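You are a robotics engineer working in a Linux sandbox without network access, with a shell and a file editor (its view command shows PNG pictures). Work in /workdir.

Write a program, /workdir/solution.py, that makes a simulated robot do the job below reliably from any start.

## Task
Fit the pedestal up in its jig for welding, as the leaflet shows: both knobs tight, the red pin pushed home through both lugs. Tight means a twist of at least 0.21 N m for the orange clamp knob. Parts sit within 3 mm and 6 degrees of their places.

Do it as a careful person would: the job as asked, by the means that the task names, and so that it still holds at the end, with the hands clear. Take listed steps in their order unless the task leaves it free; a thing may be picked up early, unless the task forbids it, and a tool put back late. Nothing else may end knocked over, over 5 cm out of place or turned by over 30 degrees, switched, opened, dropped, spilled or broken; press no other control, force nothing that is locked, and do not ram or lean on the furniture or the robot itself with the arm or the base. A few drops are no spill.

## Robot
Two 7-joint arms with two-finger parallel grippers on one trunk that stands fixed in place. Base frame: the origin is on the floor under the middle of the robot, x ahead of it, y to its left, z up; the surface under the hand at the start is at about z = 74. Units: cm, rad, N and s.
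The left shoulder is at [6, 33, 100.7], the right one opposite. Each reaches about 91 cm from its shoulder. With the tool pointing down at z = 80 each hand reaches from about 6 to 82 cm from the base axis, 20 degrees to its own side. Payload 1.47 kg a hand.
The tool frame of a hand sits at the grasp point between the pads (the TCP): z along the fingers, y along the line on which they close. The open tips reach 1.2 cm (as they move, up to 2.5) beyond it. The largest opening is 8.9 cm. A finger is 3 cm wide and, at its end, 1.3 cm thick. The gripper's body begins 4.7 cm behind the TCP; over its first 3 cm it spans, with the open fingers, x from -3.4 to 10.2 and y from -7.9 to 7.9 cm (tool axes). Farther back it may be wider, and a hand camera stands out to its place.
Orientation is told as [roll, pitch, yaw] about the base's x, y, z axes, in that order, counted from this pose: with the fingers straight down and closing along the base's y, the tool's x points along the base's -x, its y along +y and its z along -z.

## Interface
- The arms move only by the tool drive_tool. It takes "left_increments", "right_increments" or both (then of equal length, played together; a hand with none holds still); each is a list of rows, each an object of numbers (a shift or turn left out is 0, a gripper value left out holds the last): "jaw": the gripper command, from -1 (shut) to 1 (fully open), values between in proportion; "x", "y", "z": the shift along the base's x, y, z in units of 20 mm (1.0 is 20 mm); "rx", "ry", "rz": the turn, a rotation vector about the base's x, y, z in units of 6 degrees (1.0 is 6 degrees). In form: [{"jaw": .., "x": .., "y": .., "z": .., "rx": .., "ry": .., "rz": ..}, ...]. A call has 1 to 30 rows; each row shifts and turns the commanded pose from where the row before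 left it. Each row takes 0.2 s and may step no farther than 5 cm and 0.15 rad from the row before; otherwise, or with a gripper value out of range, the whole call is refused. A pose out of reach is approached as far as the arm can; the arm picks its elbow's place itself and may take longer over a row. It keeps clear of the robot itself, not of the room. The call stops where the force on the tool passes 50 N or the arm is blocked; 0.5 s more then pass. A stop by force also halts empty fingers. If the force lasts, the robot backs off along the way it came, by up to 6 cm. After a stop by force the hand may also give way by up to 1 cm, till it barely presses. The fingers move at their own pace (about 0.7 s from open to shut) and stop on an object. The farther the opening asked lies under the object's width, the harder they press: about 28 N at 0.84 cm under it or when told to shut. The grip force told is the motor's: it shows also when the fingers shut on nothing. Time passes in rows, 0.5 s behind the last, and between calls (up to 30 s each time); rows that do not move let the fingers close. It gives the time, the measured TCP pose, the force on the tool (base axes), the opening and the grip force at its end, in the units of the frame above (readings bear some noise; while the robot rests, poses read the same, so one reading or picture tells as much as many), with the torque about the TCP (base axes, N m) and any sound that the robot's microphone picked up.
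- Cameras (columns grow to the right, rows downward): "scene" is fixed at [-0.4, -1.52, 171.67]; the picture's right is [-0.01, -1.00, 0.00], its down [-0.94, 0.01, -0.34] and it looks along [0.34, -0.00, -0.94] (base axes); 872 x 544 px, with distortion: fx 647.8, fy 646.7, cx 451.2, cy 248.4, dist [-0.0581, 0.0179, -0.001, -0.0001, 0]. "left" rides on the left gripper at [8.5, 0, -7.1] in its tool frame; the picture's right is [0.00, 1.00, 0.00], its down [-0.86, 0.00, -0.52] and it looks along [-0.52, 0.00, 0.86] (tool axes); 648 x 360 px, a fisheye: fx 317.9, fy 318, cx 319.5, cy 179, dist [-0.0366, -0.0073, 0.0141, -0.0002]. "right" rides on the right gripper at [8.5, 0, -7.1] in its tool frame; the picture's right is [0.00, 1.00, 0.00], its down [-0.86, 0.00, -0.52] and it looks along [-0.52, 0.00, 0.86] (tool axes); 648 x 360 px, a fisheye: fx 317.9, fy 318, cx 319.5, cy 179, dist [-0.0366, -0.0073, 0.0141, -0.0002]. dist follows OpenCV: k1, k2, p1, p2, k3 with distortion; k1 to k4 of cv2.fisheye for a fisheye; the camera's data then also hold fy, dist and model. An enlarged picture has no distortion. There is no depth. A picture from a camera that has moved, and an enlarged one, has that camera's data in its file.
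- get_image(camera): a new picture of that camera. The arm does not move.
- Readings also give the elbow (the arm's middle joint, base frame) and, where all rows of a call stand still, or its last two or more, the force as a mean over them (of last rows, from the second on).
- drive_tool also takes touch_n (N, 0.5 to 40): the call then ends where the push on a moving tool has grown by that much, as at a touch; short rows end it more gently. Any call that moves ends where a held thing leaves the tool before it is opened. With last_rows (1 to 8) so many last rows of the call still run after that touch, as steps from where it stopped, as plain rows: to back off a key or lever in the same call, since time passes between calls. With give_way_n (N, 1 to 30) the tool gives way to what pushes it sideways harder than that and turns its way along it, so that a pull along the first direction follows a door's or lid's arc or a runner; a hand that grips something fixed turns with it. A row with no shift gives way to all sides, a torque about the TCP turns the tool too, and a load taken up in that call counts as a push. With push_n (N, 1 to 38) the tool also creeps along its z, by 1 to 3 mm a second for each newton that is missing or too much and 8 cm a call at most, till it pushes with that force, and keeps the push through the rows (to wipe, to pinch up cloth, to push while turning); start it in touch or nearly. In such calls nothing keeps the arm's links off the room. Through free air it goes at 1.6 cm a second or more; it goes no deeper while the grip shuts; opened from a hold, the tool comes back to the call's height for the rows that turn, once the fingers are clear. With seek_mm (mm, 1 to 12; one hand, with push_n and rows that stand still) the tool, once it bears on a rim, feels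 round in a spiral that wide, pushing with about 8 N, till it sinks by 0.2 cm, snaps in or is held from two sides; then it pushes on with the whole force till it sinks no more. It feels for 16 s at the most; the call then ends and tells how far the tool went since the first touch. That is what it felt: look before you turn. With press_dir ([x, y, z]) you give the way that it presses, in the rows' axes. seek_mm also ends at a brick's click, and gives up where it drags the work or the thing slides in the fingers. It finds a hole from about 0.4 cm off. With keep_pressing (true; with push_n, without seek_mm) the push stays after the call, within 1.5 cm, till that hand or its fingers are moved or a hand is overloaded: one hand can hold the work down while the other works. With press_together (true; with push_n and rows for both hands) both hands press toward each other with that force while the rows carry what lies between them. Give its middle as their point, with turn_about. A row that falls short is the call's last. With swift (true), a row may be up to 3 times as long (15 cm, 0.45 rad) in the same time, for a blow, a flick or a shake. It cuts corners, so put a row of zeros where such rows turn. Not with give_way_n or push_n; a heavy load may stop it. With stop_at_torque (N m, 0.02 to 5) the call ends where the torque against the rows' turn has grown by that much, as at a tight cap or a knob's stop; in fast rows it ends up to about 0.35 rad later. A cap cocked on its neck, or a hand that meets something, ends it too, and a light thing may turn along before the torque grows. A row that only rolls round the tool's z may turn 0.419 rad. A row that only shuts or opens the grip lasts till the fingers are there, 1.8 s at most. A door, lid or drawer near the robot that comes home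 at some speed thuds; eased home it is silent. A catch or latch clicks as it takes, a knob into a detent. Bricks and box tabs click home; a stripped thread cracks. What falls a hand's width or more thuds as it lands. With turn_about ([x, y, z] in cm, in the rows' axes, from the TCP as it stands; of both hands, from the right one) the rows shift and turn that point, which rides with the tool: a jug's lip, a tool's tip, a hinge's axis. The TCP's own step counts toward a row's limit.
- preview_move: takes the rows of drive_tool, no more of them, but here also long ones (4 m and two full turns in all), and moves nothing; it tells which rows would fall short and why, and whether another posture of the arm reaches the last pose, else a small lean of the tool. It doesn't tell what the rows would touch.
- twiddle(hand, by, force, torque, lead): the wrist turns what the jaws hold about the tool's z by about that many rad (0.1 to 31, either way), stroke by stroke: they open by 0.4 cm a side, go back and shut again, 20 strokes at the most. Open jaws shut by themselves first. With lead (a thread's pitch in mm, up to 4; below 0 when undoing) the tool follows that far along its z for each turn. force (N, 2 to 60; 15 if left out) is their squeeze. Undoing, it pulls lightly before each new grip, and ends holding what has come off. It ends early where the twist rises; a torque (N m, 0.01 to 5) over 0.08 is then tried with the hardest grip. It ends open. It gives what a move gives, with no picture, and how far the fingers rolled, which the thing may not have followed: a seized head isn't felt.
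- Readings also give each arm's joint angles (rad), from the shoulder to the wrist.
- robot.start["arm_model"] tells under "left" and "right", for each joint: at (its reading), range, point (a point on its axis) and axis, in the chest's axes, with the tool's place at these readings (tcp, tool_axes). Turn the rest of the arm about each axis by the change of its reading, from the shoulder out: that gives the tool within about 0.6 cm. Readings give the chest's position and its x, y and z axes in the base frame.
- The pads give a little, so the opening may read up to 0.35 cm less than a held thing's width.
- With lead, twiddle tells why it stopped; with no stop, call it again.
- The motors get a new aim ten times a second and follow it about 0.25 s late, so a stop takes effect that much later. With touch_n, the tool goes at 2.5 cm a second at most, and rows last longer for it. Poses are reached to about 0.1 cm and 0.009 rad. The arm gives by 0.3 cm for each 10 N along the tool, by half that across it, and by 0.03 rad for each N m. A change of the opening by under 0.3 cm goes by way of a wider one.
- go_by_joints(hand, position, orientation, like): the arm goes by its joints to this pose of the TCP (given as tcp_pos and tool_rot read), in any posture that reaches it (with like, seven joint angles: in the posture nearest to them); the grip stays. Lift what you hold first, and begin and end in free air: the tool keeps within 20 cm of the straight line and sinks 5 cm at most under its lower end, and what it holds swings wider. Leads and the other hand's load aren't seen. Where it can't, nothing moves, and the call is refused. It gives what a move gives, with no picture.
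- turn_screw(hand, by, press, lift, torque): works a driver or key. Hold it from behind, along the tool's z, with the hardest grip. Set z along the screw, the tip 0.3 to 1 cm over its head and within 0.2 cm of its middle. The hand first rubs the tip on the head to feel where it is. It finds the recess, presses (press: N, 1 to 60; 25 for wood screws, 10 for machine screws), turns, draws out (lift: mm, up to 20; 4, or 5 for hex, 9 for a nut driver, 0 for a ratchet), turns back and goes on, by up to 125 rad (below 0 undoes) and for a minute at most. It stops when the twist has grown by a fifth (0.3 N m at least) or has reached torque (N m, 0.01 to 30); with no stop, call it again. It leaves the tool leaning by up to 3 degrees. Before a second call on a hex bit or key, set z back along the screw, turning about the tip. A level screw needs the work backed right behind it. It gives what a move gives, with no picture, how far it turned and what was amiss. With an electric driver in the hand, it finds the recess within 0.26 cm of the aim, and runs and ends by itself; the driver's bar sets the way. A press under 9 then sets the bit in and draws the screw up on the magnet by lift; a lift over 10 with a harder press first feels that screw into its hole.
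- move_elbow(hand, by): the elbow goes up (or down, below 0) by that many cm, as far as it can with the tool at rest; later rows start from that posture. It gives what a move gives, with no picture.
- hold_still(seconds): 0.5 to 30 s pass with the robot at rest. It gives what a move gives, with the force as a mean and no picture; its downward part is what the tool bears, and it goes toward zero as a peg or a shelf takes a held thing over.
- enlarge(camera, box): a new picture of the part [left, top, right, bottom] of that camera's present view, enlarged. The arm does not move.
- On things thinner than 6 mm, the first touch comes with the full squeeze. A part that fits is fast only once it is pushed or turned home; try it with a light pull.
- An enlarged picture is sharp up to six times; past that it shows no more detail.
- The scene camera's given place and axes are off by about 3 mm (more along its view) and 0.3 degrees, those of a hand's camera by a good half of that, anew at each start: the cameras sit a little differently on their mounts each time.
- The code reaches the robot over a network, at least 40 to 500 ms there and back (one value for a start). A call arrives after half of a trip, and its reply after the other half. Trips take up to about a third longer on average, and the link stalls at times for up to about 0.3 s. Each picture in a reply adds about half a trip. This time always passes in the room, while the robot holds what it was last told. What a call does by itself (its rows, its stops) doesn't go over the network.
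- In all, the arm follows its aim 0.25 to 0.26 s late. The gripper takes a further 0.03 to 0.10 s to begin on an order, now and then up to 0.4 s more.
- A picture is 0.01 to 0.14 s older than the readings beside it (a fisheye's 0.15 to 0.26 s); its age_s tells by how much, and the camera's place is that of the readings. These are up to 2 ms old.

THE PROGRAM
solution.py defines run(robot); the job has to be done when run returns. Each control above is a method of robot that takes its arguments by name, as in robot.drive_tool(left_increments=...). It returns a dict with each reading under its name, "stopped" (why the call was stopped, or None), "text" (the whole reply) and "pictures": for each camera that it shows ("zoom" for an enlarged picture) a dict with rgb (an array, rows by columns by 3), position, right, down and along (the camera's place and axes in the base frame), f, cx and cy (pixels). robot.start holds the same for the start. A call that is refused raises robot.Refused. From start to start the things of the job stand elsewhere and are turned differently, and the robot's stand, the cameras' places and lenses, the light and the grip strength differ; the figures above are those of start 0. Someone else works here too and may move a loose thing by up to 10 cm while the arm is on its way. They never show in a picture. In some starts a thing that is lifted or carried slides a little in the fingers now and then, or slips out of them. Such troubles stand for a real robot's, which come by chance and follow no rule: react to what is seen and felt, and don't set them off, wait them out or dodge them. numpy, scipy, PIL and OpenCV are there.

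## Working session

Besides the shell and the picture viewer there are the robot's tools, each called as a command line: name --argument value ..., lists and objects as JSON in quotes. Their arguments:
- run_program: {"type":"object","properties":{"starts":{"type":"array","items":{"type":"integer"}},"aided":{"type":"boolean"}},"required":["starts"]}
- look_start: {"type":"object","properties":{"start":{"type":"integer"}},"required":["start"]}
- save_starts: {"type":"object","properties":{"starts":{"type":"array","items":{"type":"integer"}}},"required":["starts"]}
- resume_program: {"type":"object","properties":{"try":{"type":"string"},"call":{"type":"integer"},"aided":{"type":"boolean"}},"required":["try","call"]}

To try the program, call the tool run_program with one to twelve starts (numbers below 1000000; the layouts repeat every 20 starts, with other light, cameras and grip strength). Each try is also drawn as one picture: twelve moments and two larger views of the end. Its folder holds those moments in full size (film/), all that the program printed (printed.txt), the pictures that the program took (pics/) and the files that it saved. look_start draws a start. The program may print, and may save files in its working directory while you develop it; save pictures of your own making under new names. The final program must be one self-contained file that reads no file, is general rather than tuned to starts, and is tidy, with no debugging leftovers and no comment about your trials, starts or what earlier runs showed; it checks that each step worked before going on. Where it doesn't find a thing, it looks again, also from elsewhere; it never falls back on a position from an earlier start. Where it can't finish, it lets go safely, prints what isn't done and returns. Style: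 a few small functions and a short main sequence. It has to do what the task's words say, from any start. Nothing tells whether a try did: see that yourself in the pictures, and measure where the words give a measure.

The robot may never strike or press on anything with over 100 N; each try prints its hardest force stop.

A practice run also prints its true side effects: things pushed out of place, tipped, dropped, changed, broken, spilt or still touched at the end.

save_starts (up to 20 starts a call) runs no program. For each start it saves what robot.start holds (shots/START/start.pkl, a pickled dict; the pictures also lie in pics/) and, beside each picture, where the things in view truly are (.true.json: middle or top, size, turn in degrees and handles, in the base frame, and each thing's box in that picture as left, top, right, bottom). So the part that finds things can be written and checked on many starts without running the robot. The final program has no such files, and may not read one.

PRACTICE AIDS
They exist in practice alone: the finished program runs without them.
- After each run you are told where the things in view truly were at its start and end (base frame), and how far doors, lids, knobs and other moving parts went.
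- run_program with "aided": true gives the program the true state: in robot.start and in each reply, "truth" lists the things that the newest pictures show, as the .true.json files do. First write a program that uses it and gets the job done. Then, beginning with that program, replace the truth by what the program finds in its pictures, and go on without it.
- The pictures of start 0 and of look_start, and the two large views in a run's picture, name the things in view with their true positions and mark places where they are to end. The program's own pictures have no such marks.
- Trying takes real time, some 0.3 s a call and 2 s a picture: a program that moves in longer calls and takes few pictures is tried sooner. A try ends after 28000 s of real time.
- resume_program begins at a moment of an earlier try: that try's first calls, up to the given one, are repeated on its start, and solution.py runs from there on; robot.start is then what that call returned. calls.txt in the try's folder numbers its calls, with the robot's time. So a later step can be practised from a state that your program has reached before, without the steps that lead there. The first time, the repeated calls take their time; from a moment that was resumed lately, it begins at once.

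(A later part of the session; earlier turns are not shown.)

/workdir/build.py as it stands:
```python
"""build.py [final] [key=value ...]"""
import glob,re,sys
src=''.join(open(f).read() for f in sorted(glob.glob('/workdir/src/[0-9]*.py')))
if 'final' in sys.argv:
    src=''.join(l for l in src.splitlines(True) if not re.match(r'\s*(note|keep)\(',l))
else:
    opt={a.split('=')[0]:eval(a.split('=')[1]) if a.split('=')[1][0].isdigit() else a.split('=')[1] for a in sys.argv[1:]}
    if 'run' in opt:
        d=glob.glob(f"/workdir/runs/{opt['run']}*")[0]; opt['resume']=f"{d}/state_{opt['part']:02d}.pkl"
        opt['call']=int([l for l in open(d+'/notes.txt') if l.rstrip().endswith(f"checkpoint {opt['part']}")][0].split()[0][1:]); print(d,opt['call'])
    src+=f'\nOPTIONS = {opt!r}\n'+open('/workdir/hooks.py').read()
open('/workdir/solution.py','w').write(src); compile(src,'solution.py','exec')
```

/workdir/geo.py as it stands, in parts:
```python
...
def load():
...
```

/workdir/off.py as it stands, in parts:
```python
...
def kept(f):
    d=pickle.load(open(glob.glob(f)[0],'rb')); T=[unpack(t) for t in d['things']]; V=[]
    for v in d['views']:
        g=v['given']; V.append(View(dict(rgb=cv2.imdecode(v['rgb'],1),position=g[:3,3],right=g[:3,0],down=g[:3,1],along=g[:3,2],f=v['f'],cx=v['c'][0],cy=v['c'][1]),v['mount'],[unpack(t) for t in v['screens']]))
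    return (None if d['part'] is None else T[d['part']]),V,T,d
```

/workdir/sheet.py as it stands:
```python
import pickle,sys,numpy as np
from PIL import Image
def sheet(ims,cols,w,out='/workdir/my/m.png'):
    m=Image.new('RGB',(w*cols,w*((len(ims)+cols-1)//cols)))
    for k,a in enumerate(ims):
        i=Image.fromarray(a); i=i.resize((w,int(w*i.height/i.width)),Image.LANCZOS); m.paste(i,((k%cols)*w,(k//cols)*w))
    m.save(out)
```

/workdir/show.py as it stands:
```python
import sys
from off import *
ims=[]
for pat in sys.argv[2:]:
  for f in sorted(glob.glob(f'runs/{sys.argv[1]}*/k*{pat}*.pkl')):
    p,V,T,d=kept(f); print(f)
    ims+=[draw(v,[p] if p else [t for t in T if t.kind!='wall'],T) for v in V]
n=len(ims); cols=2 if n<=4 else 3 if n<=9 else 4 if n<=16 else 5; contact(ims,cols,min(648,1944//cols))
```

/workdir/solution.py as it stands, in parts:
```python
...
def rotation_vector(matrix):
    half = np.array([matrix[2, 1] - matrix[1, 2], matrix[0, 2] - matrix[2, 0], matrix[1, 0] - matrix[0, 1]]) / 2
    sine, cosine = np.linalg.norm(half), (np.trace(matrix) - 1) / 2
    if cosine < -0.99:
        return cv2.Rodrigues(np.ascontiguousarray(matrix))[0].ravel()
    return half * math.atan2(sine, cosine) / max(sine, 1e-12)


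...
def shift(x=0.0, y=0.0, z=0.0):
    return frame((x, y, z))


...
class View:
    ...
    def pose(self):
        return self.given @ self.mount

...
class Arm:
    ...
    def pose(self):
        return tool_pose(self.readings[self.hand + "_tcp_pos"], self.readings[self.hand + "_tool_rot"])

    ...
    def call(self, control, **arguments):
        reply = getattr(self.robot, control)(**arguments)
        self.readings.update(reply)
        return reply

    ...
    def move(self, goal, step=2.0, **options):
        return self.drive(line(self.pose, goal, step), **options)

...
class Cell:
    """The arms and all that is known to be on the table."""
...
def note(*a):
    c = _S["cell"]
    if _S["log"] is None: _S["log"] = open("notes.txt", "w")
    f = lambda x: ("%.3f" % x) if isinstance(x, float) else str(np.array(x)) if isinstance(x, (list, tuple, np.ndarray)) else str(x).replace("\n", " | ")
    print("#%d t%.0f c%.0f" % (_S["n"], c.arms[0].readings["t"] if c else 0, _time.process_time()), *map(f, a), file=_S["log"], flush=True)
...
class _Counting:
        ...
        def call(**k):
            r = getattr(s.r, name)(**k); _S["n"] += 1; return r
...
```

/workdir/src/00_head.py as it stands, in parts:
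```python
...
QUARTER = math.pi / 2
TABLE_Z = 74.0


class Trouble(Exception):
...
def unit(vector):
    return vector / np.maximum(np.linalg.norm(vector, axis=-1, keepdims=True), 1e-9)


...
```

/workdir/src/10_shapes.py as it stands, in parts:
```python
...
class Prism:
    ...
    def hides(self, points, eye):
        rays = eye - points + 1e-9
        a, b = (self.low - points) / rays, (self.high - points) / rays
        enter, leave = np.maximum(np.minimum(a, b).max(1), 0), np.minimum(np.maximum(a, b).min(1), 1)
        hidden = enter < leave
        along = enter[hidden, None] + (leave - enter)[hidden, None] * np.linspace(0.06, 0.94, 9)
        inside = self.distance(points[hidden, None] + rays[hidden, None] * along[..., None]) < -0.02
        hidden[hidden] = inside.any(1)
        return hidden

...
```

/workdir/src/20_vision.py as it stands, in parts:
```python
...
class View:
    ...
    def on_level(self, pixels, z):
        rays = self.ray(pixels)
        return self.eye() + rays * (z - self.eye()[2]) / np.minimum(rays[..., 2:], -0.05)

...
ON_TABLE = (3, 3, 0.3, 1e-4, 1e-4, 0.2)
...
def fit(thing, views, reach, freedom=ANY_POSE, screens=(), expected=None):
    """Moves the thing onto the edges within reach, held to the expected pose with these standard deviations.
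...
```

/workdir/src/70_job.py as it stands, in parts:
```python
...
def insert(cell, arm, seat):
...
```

View /workdir/my/m.png

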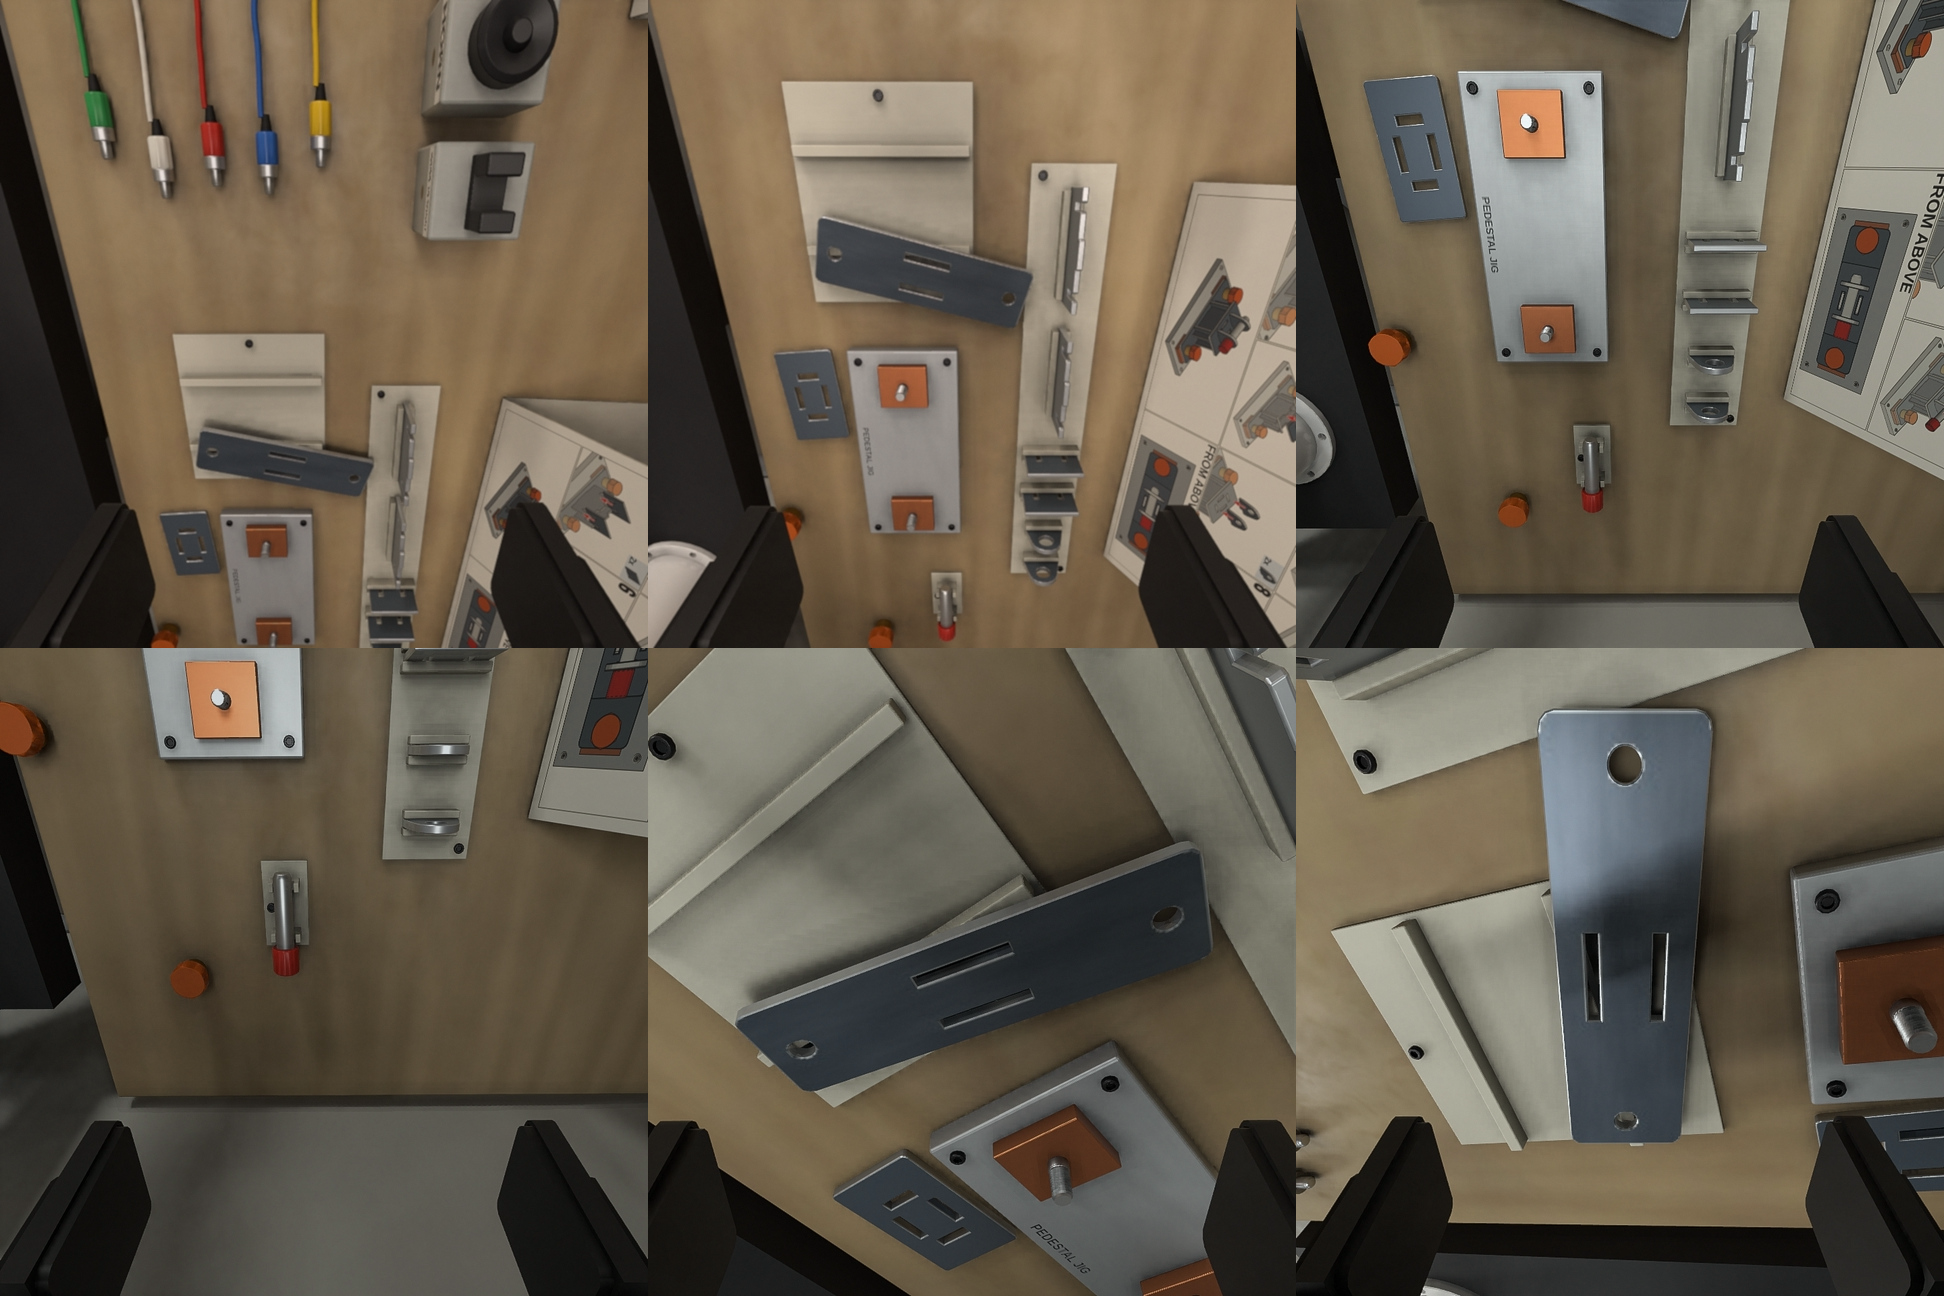

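```bash
cd /workdir && python3 - <<'E'
s=open('src/10_shapes.py').read()
s=s.replace('''        rays = eye - points + 1e-9
        a, b = (self.low - points) / rays, (self.high - points) / rays
''','''        rays = eye - points - CAMERA_SIZE * unit(eye - points) + 1e-9
        a, b = (self.low - points) / rays, (self.high - points) / rays
''')
open('src/10_shapes.py','w').write(s)
s=open('src/00_head.py').read()
s=s.replace('TABLE_Z = 74.0\n','TABLE_Z = 74.0\nCAMERA_SIZE = 4.0\n')
open('src/00_head.py','w').write(s)
E
python3 - <<'E'
import sys; sys.path.insert(0,'/workdir')
import os; os.chdir('/workdir')
from off import *
p,V,T,d=kept('runs/006*/k002*')
print(fit(p,V,.4,ON_TABLE,T)); 
p,V,T,d=kept('runs/006*/k001*')
v=V[3]; print(v.on_level(np.array([[120,1096-648],[640,1094-648],[330,1106-648]]),74)); v=V[2]; print(v.on_level(np.array([[1470-1296,593],[1790-1296,594]]),74))
E
python3 build.py truth=1 until=3
```

```text
0.5660395570260692
[[ 20.285 -57.796  74.   ]
 [ 80.014 -57.666  74.   ]
 [ 44.461 -59.338  74.   ]]
[[ 23.208 -57.63   74.   ]
 [ 66.301 -57.686  74.   ]]
```

run_program --starts '[2]' --aided true

```text
start 2: the program ran to its end; ended at 205 s after 91 calls; force stops 0; side effects: none; picture: runs/007_start2/film.png
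truly, at the start (base frame, cm): long foot plate middle [39.6, 5.6, 75.3], turned -15.0 degrees; short top plate middle [27.2, -6.8, 74.3], turned -86.0 degrees; long web middle [52.5, 8.0, 77.5], turned -90.0 degrees; cross rib middle [52.5, -13.5, 76.9], turned -90.0 degrees; eye lug middle [52.5, -24.0, 76.8], turned -90.0 degrees; long web middle [52.5, -4.0, 77.5], turned -90.0 degrees; cross rib middle [52.5, -18.5, 76.9], turned -90.0 degrees; eye lug middle [52.5, -29.0, 76.8], turned -90.0 degrees; red gauge pin middle [40.4, -37.0, 76.4], turned 0.0 degrees; orange clamp knob middle [21.9, -22.6, 75.6], turned 101.0 degrees; orange clamp knob middle [31.4, -42.1, 75.6], turned 156.0 degrees; pedestal leaflet middle [71.3, -8.3, 87.3], turned -93.0 degrees
truly, at the end (base frame, cm): long foot plate middle [37.0, -13.0, 76.7], turned 90.0 degrees; short top plate middle [27.2, -6.8, 74.3], turned -86.0 degrees; long web middle [52.5, 8.0, 77.5], turned -90.0 degrees; cross rib middle [52.5, -13.5, 76.9], turned -90.0 degrees; eye lug middle [52.5, -24.0, 76.8], turned -90.0 degrees; long web middle [52.5, -4.0, 77.5], turned -90.0 degrees; cross rib middle [52.5, -18.5, 76.9], turned -90.0 degrees; eye lug middle [52.5, -29.0, 76.8], turned -90.0 degrees; red gauge pin middle [40.4, -37.0, 76.4], turned 0.0 degrees; orange clamp knob middle [21.9, -22.6, 75.6], turned 101.0 degrees; orange clamp knob middle [31.4, -42.1, 75.6], turned 156.0 degrees
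^^^^^^^^^^^^^^^^^^^^^^^^^^^^^^^^
  File "solution.py", line 702, in go_to_view
    travel(cell, arm, pose)
    ~~~~~~^^^^^^^^^^^^^^^^^
  File "solution.py", line 675, in travel
    raise Trouble(f"the {arm.hand} arm did not arrive ({stopped})")
<run_path>.Trouble: the left arm did not arrive (None)
```

```bash
cd /workdir && cut -c1-200 runs/007_start2/notes.txt | tail -n +15; tail -3 runs/007_start2/calls.txt | cut -c1-300; python3 show.py 007 pick_foot held placed
```

```text
#45 t114 c21 jig [ 36.93  -12.925  76.288] 0.785 [ 0.032 -0.13   0.137 -0.001 -0.001  0.001] [ 0.068 -0.001 -0.318 -0.001  0.001  0.002]
#45 t114 c21 checkpoint 0
#48 t134 c23 travel right [42.519 10.03  90.228] 21 [ 0.218  0.613  0.848  1.583 -0.466  1.267  0.202] None
#51 t139 c23 travel right [38.846  4.812 86.909] 16 [ 0.126  0.258  0.731  2.11  -0.141  0.796  1.173] None
#53 t140 c24 located foot plate [39.473  5.561 75.241] 0.822
#53 t140 c24 grasp right 0.780 [-0.216 -0.05   2.891]
#55 t144 c24 travel right [40.982  3.643 81.922] 7 [ 0.038  0.342  0.73   2.238 -0.143  0.497  1.098] None
#57 t147 c24 down [-0.038  0.091  0.027  0.003 -0.002  0.006] None
#64 t154 c24 shut 5.800 [ 0.062 -0.043 -0.072  0.002  0.002 -0.006]
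#66 t161 c24 travel right [ 36.926 -11.264  82.09 ] 22 [-0.525 -0.113  1.147  2.567  0.178  0.63  -1.093] None
#68 t170 c25 travel left [23.974  0.343 99.587] 39 [ 1.276 -0.675 -0.136  2.686 -0.36   0.724 -2.574] None
#72 t173 c26 in hand foot plate [-0.072 -0.004 -0.04  -0.013 -0.     0.002] 0.762
#79 t180 c26 entry [ 0.075 -0.016  0.01   0.001 -0.004 -0.004]
#80 t181 c26 inserted [-0.046  0.065  2.149] stopped in row 4 (right hand): the force on the tool changed by as much as was asked; the commanded pose now lies on the row's line, as far along as the to
#87 t188 c26 placed foot plate [-0.03  -0.064  0.041  0.017 -0.008  0.002] [-0.03  -0.064  0.041  0.017 -0.008  0.002] 0.731
#87 t188 c26 checkpoint 1
#91 t205 c29 travel left [ 27.372 -23.149  90.895] 39 [ 1.265  0.45  -0.127  1.597  0.187  1.122  0.731] None
#91 t205 c29 EXC art(cell, kind, place) |     ~~~~~~~~^^^^^^^^^^^^^^^^^^^ |   File "solution.py", line 1018, in _fp |     return _fit_part(cell, *a) |   File "solution.py", line 919, in fit_part |    
89 196.9 s drive_tool
90 203.6 s drive_tool
91 205.2 s drive_tool
runs/007_start2/k003_pick_foot.pkl
runs/007_start2/k004_held_foot.pkl
runs/007_start2/k005_placed_foot.pkl
```

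View /workdir/my/m.png

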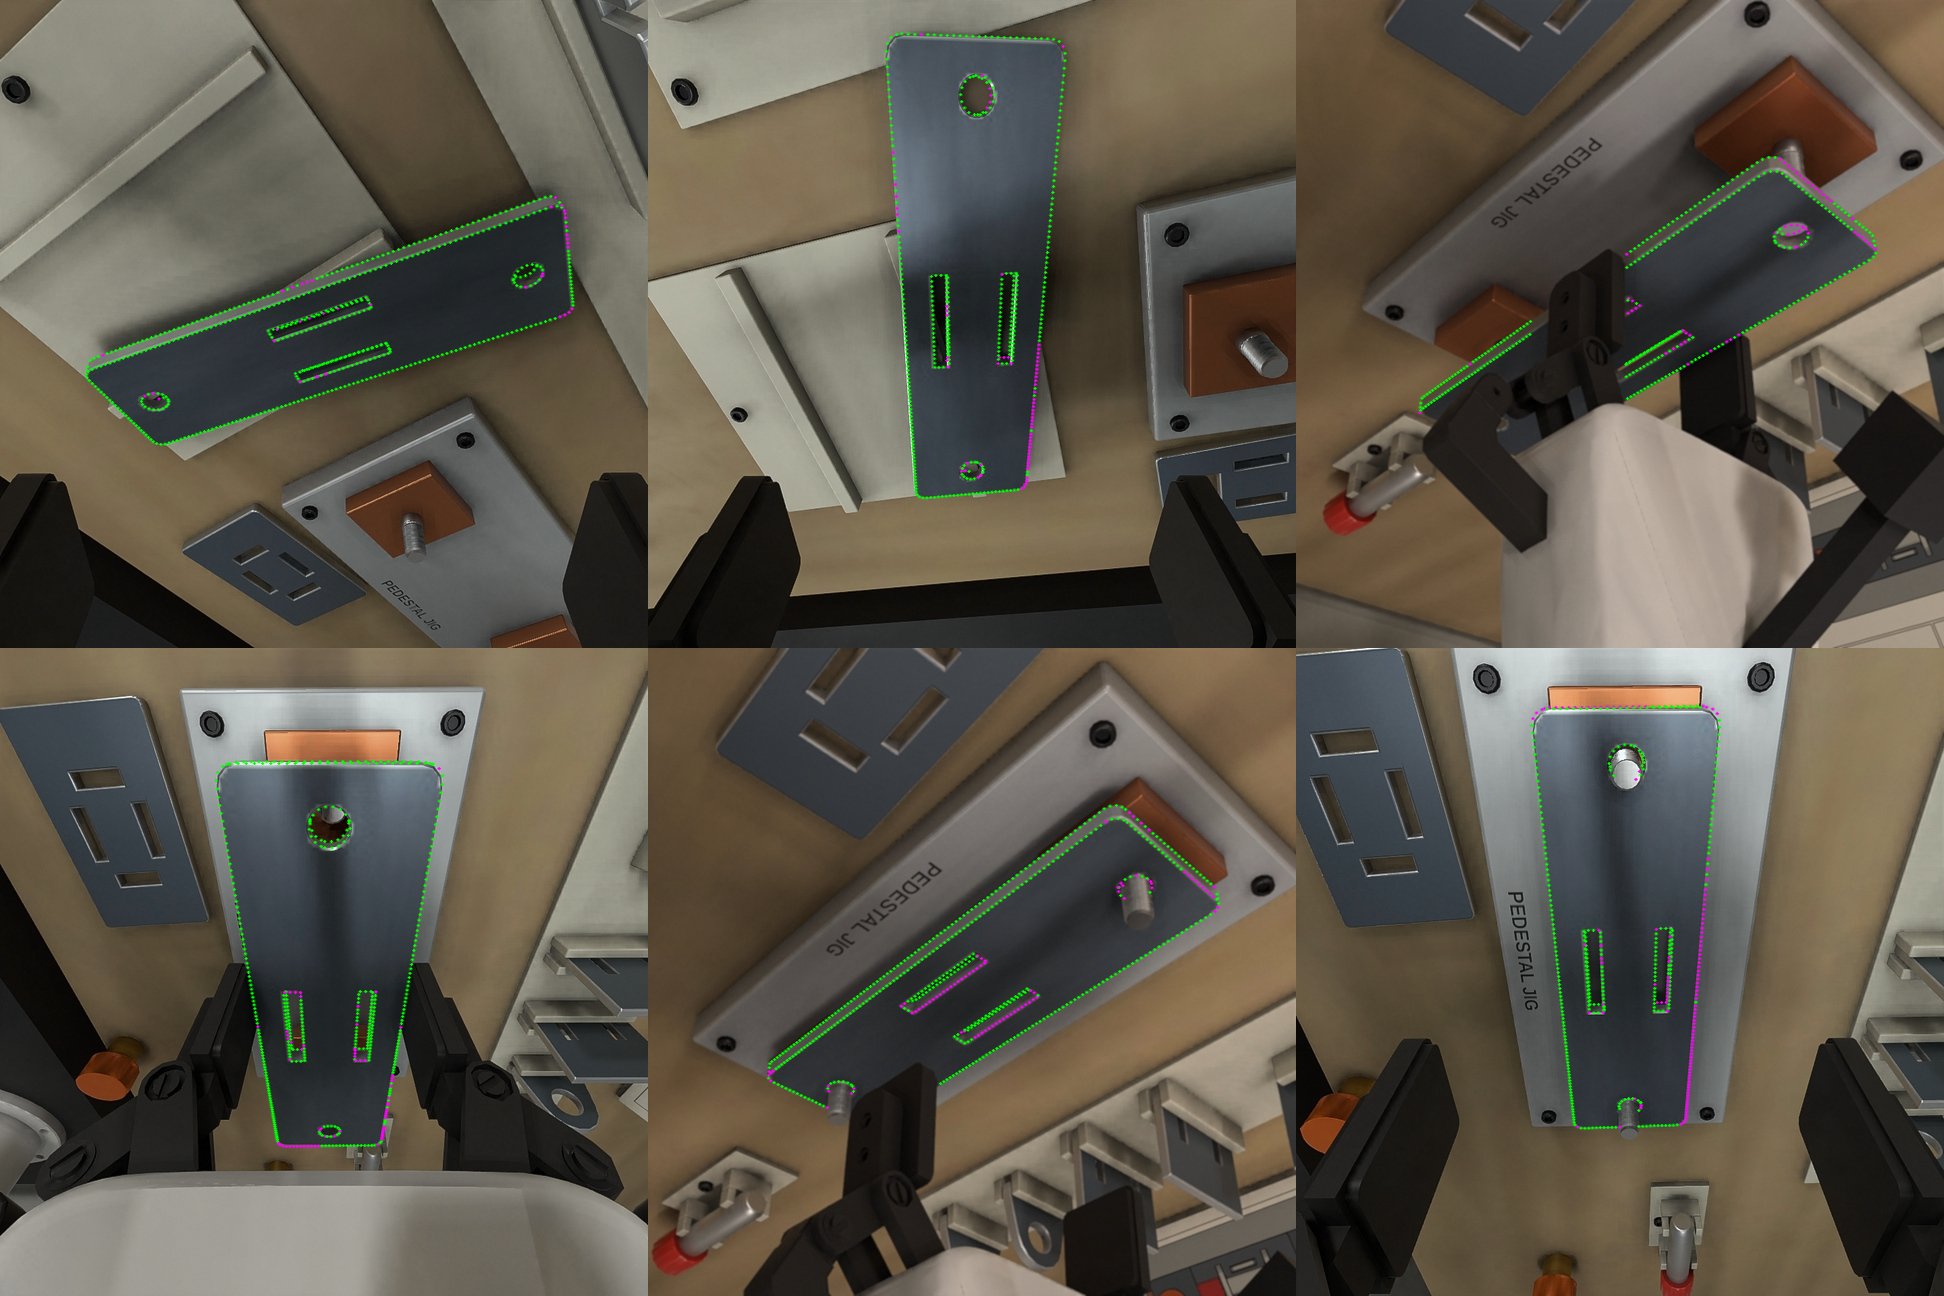

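```bash
cd /workdir && cat > exp1.py <<'E'
def run(robot):
    st=_pk.load(open('/workdir/runs/007_start2/state_01.pkl','rb')); now=robot.start; robot.start=st['start']
    cell=Cell(robot); arm=cell.arms[0]; arm.readings.update({k:v for k,v in now.items() if k!='pictures'})
    arm.move(shift(z=2)@arm.pose); P0=arm.pose; q0=arm.joints
    def rel(): return np.r_[(arm.pose-P0)[:3,3],100*rotation_vector(arm.pose[:3,:3]@P0[:3,:3].T)]
    def rows(*R): return arm.call('drive_tool',right_increments=[{k:v/2 if len(k)==1 else v/math.radians(6) for k,v in r.items()} for r in R])
    for ax,st in (('x',.025),('y',.025),('rz',.002)):
        for k in range(16):
            r=rows({ax:st if k<8 else -st}); note(ax,k,rel(),1000*(arm.joints-q0))
    note(r['text'])
    for k in range(3): rows({'z':.5},{'z':-.5}); note('updown',rel(),1000*(arm.joints-q0))
    for k in range(3): rows({'z':.5,'x':.03},{'z':-.5}); note('updown+x.03',rel())
    for k in range(3): rows({'z':1,'y':.03},{'z':-.5},{'z':-.5}); note('updown+y.03',rel())
    for k in range(4): rows({'z':-.25}); note('down',rel())
    for k in range(2): rows({'z':.25},{'z':.25}); note('up',rel())
    arm.call('hold_still',seconds=2); note('still',rel())
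E
python3 build.py x=1 && cat exp1.py >> solution.py
```

```text
(no output)
```

resume_program --try "007_start2" --call 87

```text
start 2: the program ran to its end; ended at 246 s after 65 calls; force stops 0; side effects: none; picture: runs/008_start2/film.png
truly, at the start (base frame, cm): long foot plate middle [39.6, 5.6, 75.3], turned -15.0 degrees; short top plate middle [27.2, -6.8, 74.3], turned -86.0 degrees; long web middle [52.5, 8.0, 77.5], turned -90.0 degrees; cross rib middle [52.5, -13.5, 76.9], turned -90.0 degrees; eye lug middle [52.5, -24.0, 76.8], turned -90.0 degrees; long web middle [52.5, -4.0, 77.5], turned -90.0 degrees; cross rib middle [52.5, -18.5, 76.9], turned -90.0 degrees; eye lug middle [52.5, -29.0, 76.8], turned -90.0 degrees; red gauge pin middle [40.4, -37.0, 76.4], turned 0.0 degrees; orange clamp knob middle [21.9, -22.6, 75.6], turned 101.0 degrees; orange clamp knob middle [31.4, -42.1, 75.6], turned 156.0 degrees; pedestal leaflet middle [71.3, -8.3, 87.3], turned -93.0 degrees
truly, at the end (base frame, cm): long foot plate middle [37.0, -13.0, 76.7], turned 90.0 degrees; short top plate middle [27.2, -6.8, 74.3], turned -86.0 degrees; long web middle [52.5, 8.0, 77.5], turned -90.0 degrees; cross rib middle [52.5, -13.5, 76.9], turned -90.0 degrees; eye lug middle [52.5, -24.0, 76.8], turned -90.0 degrees; long web middle [52.5, -4.0, 77.5], turned -90.0 degrees; cross rib middle [52.5, -18.5, 76.9], turned -90.0 degrees; eye lug middle [52.5, -29.0, 76.8], turned -90.0 degrees; red gauge pin middle [40.4, -37.0, 76.4], turned 0.0 degrees; orange clamp knob middle [21.9, -22.6, 75.6], turned 101.0 degrees; orange clamp knob middle [31.4, -42.1, 75.6], turned 156.0 degrees; pedestal leaflet middle [71.3, -8.3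, 87.3], turned -93.0 degrees; white plug middle [30.5, 34.8, 74.8], turned 0.0 degrees; red plug middle [34.9, 35.7, 74.8], turned 0.0 degrees
```

```bash
cd /workdir && cut -d' ' -f4- runs/008_start2/notes.txt | sed 's/  */ /g' | cut -c1-900
```

```text
x 0 [ 0.03 -0.09 -0.1 0. 0. 0. ] [-1. 3. 0. 2. -2. -3. -1.]
x 1 [ 0.03 -0.09 -0.1 0. 0. 0. ] [-1. 1. 0. 2. -2. -3. -1.]
x 2 [ 0.03 -0.09 -0.1 0. 0. 0. ] [-1. 1. 0. 2. -2. -3. -1.]
x 3 [ 0.03 -0.09 -0.1 0. 0. 0. ] [-1. 1. 0. 2. -2. -3. -1.]
x 4 [ 0.03 -0.08 -0.1 0. 0. 0. ] [-1. 1. 0. 2. -2. -3. -1.]
x 5 [ 0.03 -0.09 -0.1 0. 0. 0. ] [-1. 1. 0. 2. -2. -3. -1.]
x 6 [ 0.03 -0.09 -0.1 0. 0. 0. ] [-1. 1. 0. 2. -2. -3. -1.]
x 7 [ 0.03 -0.09 -0.1 0. 0. 0. ] [-1. 1. 0. 2. -2. -3. -1.]
x 8 [ 0.03 -0.08 -0.1 0. 0. 0. ] [-1. 1. 0. 2. -2. -3. -1.]
x 9 [ 0.08 -0.04 -0.14 0. 0. 0. ] [-5. 7. 4. 2. -6. -7. 2.]
x 10 [ 0.06 -0.07 -0.16 0. 0. 0. ] [-3. 5. 2. 2. -6. -7. 0.]
x 11 [-0.04 -0.09 -0.17 0. 0. 0. ] [ 0. 1. 0. 5. -2. -5. -1.]
x 12 [-0.04 -0.1 -0.17 0. 0. 0. ] [ 0. 1. 0. 5. -2. -5. -1.]
x 13 [-0.04 -0.1 -0.17 0. 0. 0. ] [ 0. 1. 0. 5. -2. -5. -1.]
x 14 [-0.04 -0.1 -0.17 0. 0. 0. ] [ 0. 1. 0. 5. -2. -5. -1.]
x 15 [-0.04 -0.1 -0.17 0. 0. 0. ] [ 0. 1. 0. 5. -2. -5. -1.]
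y 0 [-0.04 -0.1 -0.17 0. 0. 0. ] [ 0. 1. 0. 5. -2. -5. -1.]
y 1 [-0.04 -0.1 -0.17 0. 0. 0. ] [ 0. 1. 0. 5. -2. -5. -1.]
y 2 [-0.04 -0.1 -0.17 0. 0. 0. ] [ 0. 1. 0. 5. -2. -5. -1.]
y 3 [-0.07 0.02 -0.16 0. 0. 0. ] [ 0. 3. 2. 4. -2. -5. 2.]
y 4 [-0.07 0.02 -0.16 0. 0. 0. ] [ 0. 3. 2. 4. -2. -5. 2.]
y 5 [-0.07 0.02 -0.16 0. 0. 0. ] [ 0. 3. 2. 4. -2. -5. 2.]
y 6 [-0.07 0.02 -0.16 0. 0. 0. ] [ 0. 3. 2. 4. -2. -5. 2.]
y 7 [-0.07 0.02 -0.16 0. 0. 0. ] [ 0. 3. 2. 4. -2. -5. 2.]
y 8 [-0.07 0.02 -0.16 0. 0. 0. ] [ 0. 3. 2. 4. -2. -5. 2.]
y 9 [-0.07 0.02 -0.16 0. 0. 0. ] [ 0. 3. 2. 4. -2. -7. 2.]
y 10 [-0.07 0.02 -0.16 0. 0. 0. ] [ 0. 3. 2. 4. -2. -5. 2.]
y 11 [-0.07 0.02 -0.16 0. 0. 0. ] [ 0. 3. 2. 4. -2. -5. 2.]
y 12 [-0.07 0.02 -0.16 0. 0. 0. ] [ 0. 3. 2. 4. -2. -5. 2.]
y 13 [-0.07 0.02 -0.16 0. 0. 0. ] [ 0. 3. 2. 4. -2. -5. 2.]
y 14 [-0.07 0.02 -0.16 0. 0. 0. ] [ 0. 3. 2. 4. -2. -7. 2.]
y 15 [-0.05 -0.09 -0.17 0. 0. 0. ] [ 0. 1. -2. 5. -2. -5. -1.]
rz 0 [-0.05 -0.09 -0.17 0. 0. 0. ] [ 0. 1. -2. 5. -2. -5. 0.]
rz 1 [-0.05 -0.09 -0.17 0. 0. 0. ] [ 0. 1. -2. 5. -2. -5. 0.]
rz 2 [-0.16 -0.11 -0.18 0. 0. 0. ] [ 4. -2. -3. 7. 1. -5. -3.]
rz 3 [-0.15 -0.12 -0.18 -0.1 -0. 0.9 ] [ 7. -2. -5. 7. 0. -5. -10.]
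rz 4 [-0.15 -0.11 -0.18 -0.1 -0. 0.9 ] [ 7. -2. -5. 7. 0. -5. -10.]
rz 5 [-0.15 -0.12 -0.18 -0.1 -0. 0.9 ] [ 7. -2. -5. 7. 0. -5. -10.]
rz 6 [-0.15 -0.12 -0.18 -0.1 -0. 0.9 ] [ 7. -2. -5. 7. 0. -5. -10.]
rz 7 [-0.15 -0.12 -0.18 0. -0. 1.8 ] [ 9. 0. -9. 7. -2. -5. -19.]
rz 8 [-0.16 -0.11 -0.18 0. -0. 1.8 ] [ 9. 0. -9. 7. 0. -5. -17.]
rz 9 [-0.12 -0.11 -0.07 0. -0. 0.9 ] [ 9. -4. -9. 7. 1. -2. -10.]
rz 10 [-0.12 -0.11 -0.08 0. -0. 0.9 ] [ 9. -4. -9. 7. 1. -2. -10.]
rz 11 [-0.12 -0.11 -0.08 0. -0. 0.9 ] [ 9. -4. -9. 7. 1. -2. -10.]
rz 12 [-0.08 -0.08 -0.12 0. -0. 0.9 ] [ 6. 1. -5. 5. -2. -5. -8.]
rz 13 [-0.09 -0.11 -0.14 0. -0. 0.9 ] [ 7. 0. -7. 5. -2. -5. -8.]
rz 14 [-0.09 -0.1 -0.14 -0.1 0. 0. ] [ 6. 0. -5. 5. -2. -5. 0.]
rz 15 [-0.09 -0.11 -0.13 -0.1 0. 0. ] [ 6. 0. -5. 5. -2. -5. 0.]
t: 228.4 | left_tcp_pos: [23.91, 0.31, 99.72] | left_tool_rot: [0.002, -0.45, -0.806] | left_force: [-0.9, 0.4, -0.3] | left_ft_torque: [0.03, -0.01, 0.01] | left_width: 8.87 | left_grasp_force: 0.0 | left_joint angles: [1.279, -0.674, -0.141, 2.684, -0.36, 0.73, -2.576] | left_elbow: [2.54, 46.86, 126.8] | right_tcp_pos: [36.84, -11.28, 87.76] | right_tool_rot: [0.021, 0.003, -1.571] | right_force: [0.4, 0.3, 0.3] | right_ft_torque: [0.03, 0.0, 0.01] | right_width: 8.88 | right_grasp_force: 0.0 | right_joint angles: [-0.394, -0.347, 1.002, 2.513, 0.384, 0.838, -1.25] | right_elbow: [1.09, -26.12, 129.24] | right joints allow a turn about the tool's z of: [4.887, -1.92] | chest position: [-0.0, 0.01, 100.71] | chest axes: [[1.0, 0.0, 0.0], [0.0, 1.0, 0.0], [0.0, 0.0, 1.0]]
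updown [-0.09 -0.1 -0.09 -0.1 0.2 0.001] [ 7. 0. -7. 5. -2. -3. 0.]
updown [-0.06 -0.16 -0.12 -0.1 0. 0. ] [ 9. 1. -10. 5. -6. -5. 0.]
updown [-0.08 -0.03 -0.16 -0.1 0.2 0.001] [11. 5. -9. 5. -7. -7. 6.]
updown+x.03 [ 0.02 -0.05 -0.14 -0.1 0.2 0.001]
updown+x.03 [ 0.05 -0.04 -0.14 -0.1 0. 0. ]
updown+x.03 [ 0.09 -0.17 -0.11 -0.1 0. 0. ]
updown+y.03 [-0.07 -0.12 -0.09 -0.1 0. 0. ]
updown+y.03 [ 0.04 0.01 -0.08 -0.1 0. 0. ]
updown+y.03 [ 0. -0.02 0.01 -0.1 0.2 0.001]
down [-0.03 0.02 -0.3 -0.1 0. 0. ]
down [-0.04 0.07 -0.57 -0.1 0. 0. ]
down [-0.05 0.07 -0.88 -0.1 0.2 0.001]
down [-0.02 -0.03 -1.19 -0.1 0.2 0.001]
up [ 0.01 0. -0.68 -0.1 0. 0. ]
up [-0.04 -0.02 -0.16 -0.1 0. 0. ]
still [ 0. 0. -0.12 -0.1 0. 0. ]
```

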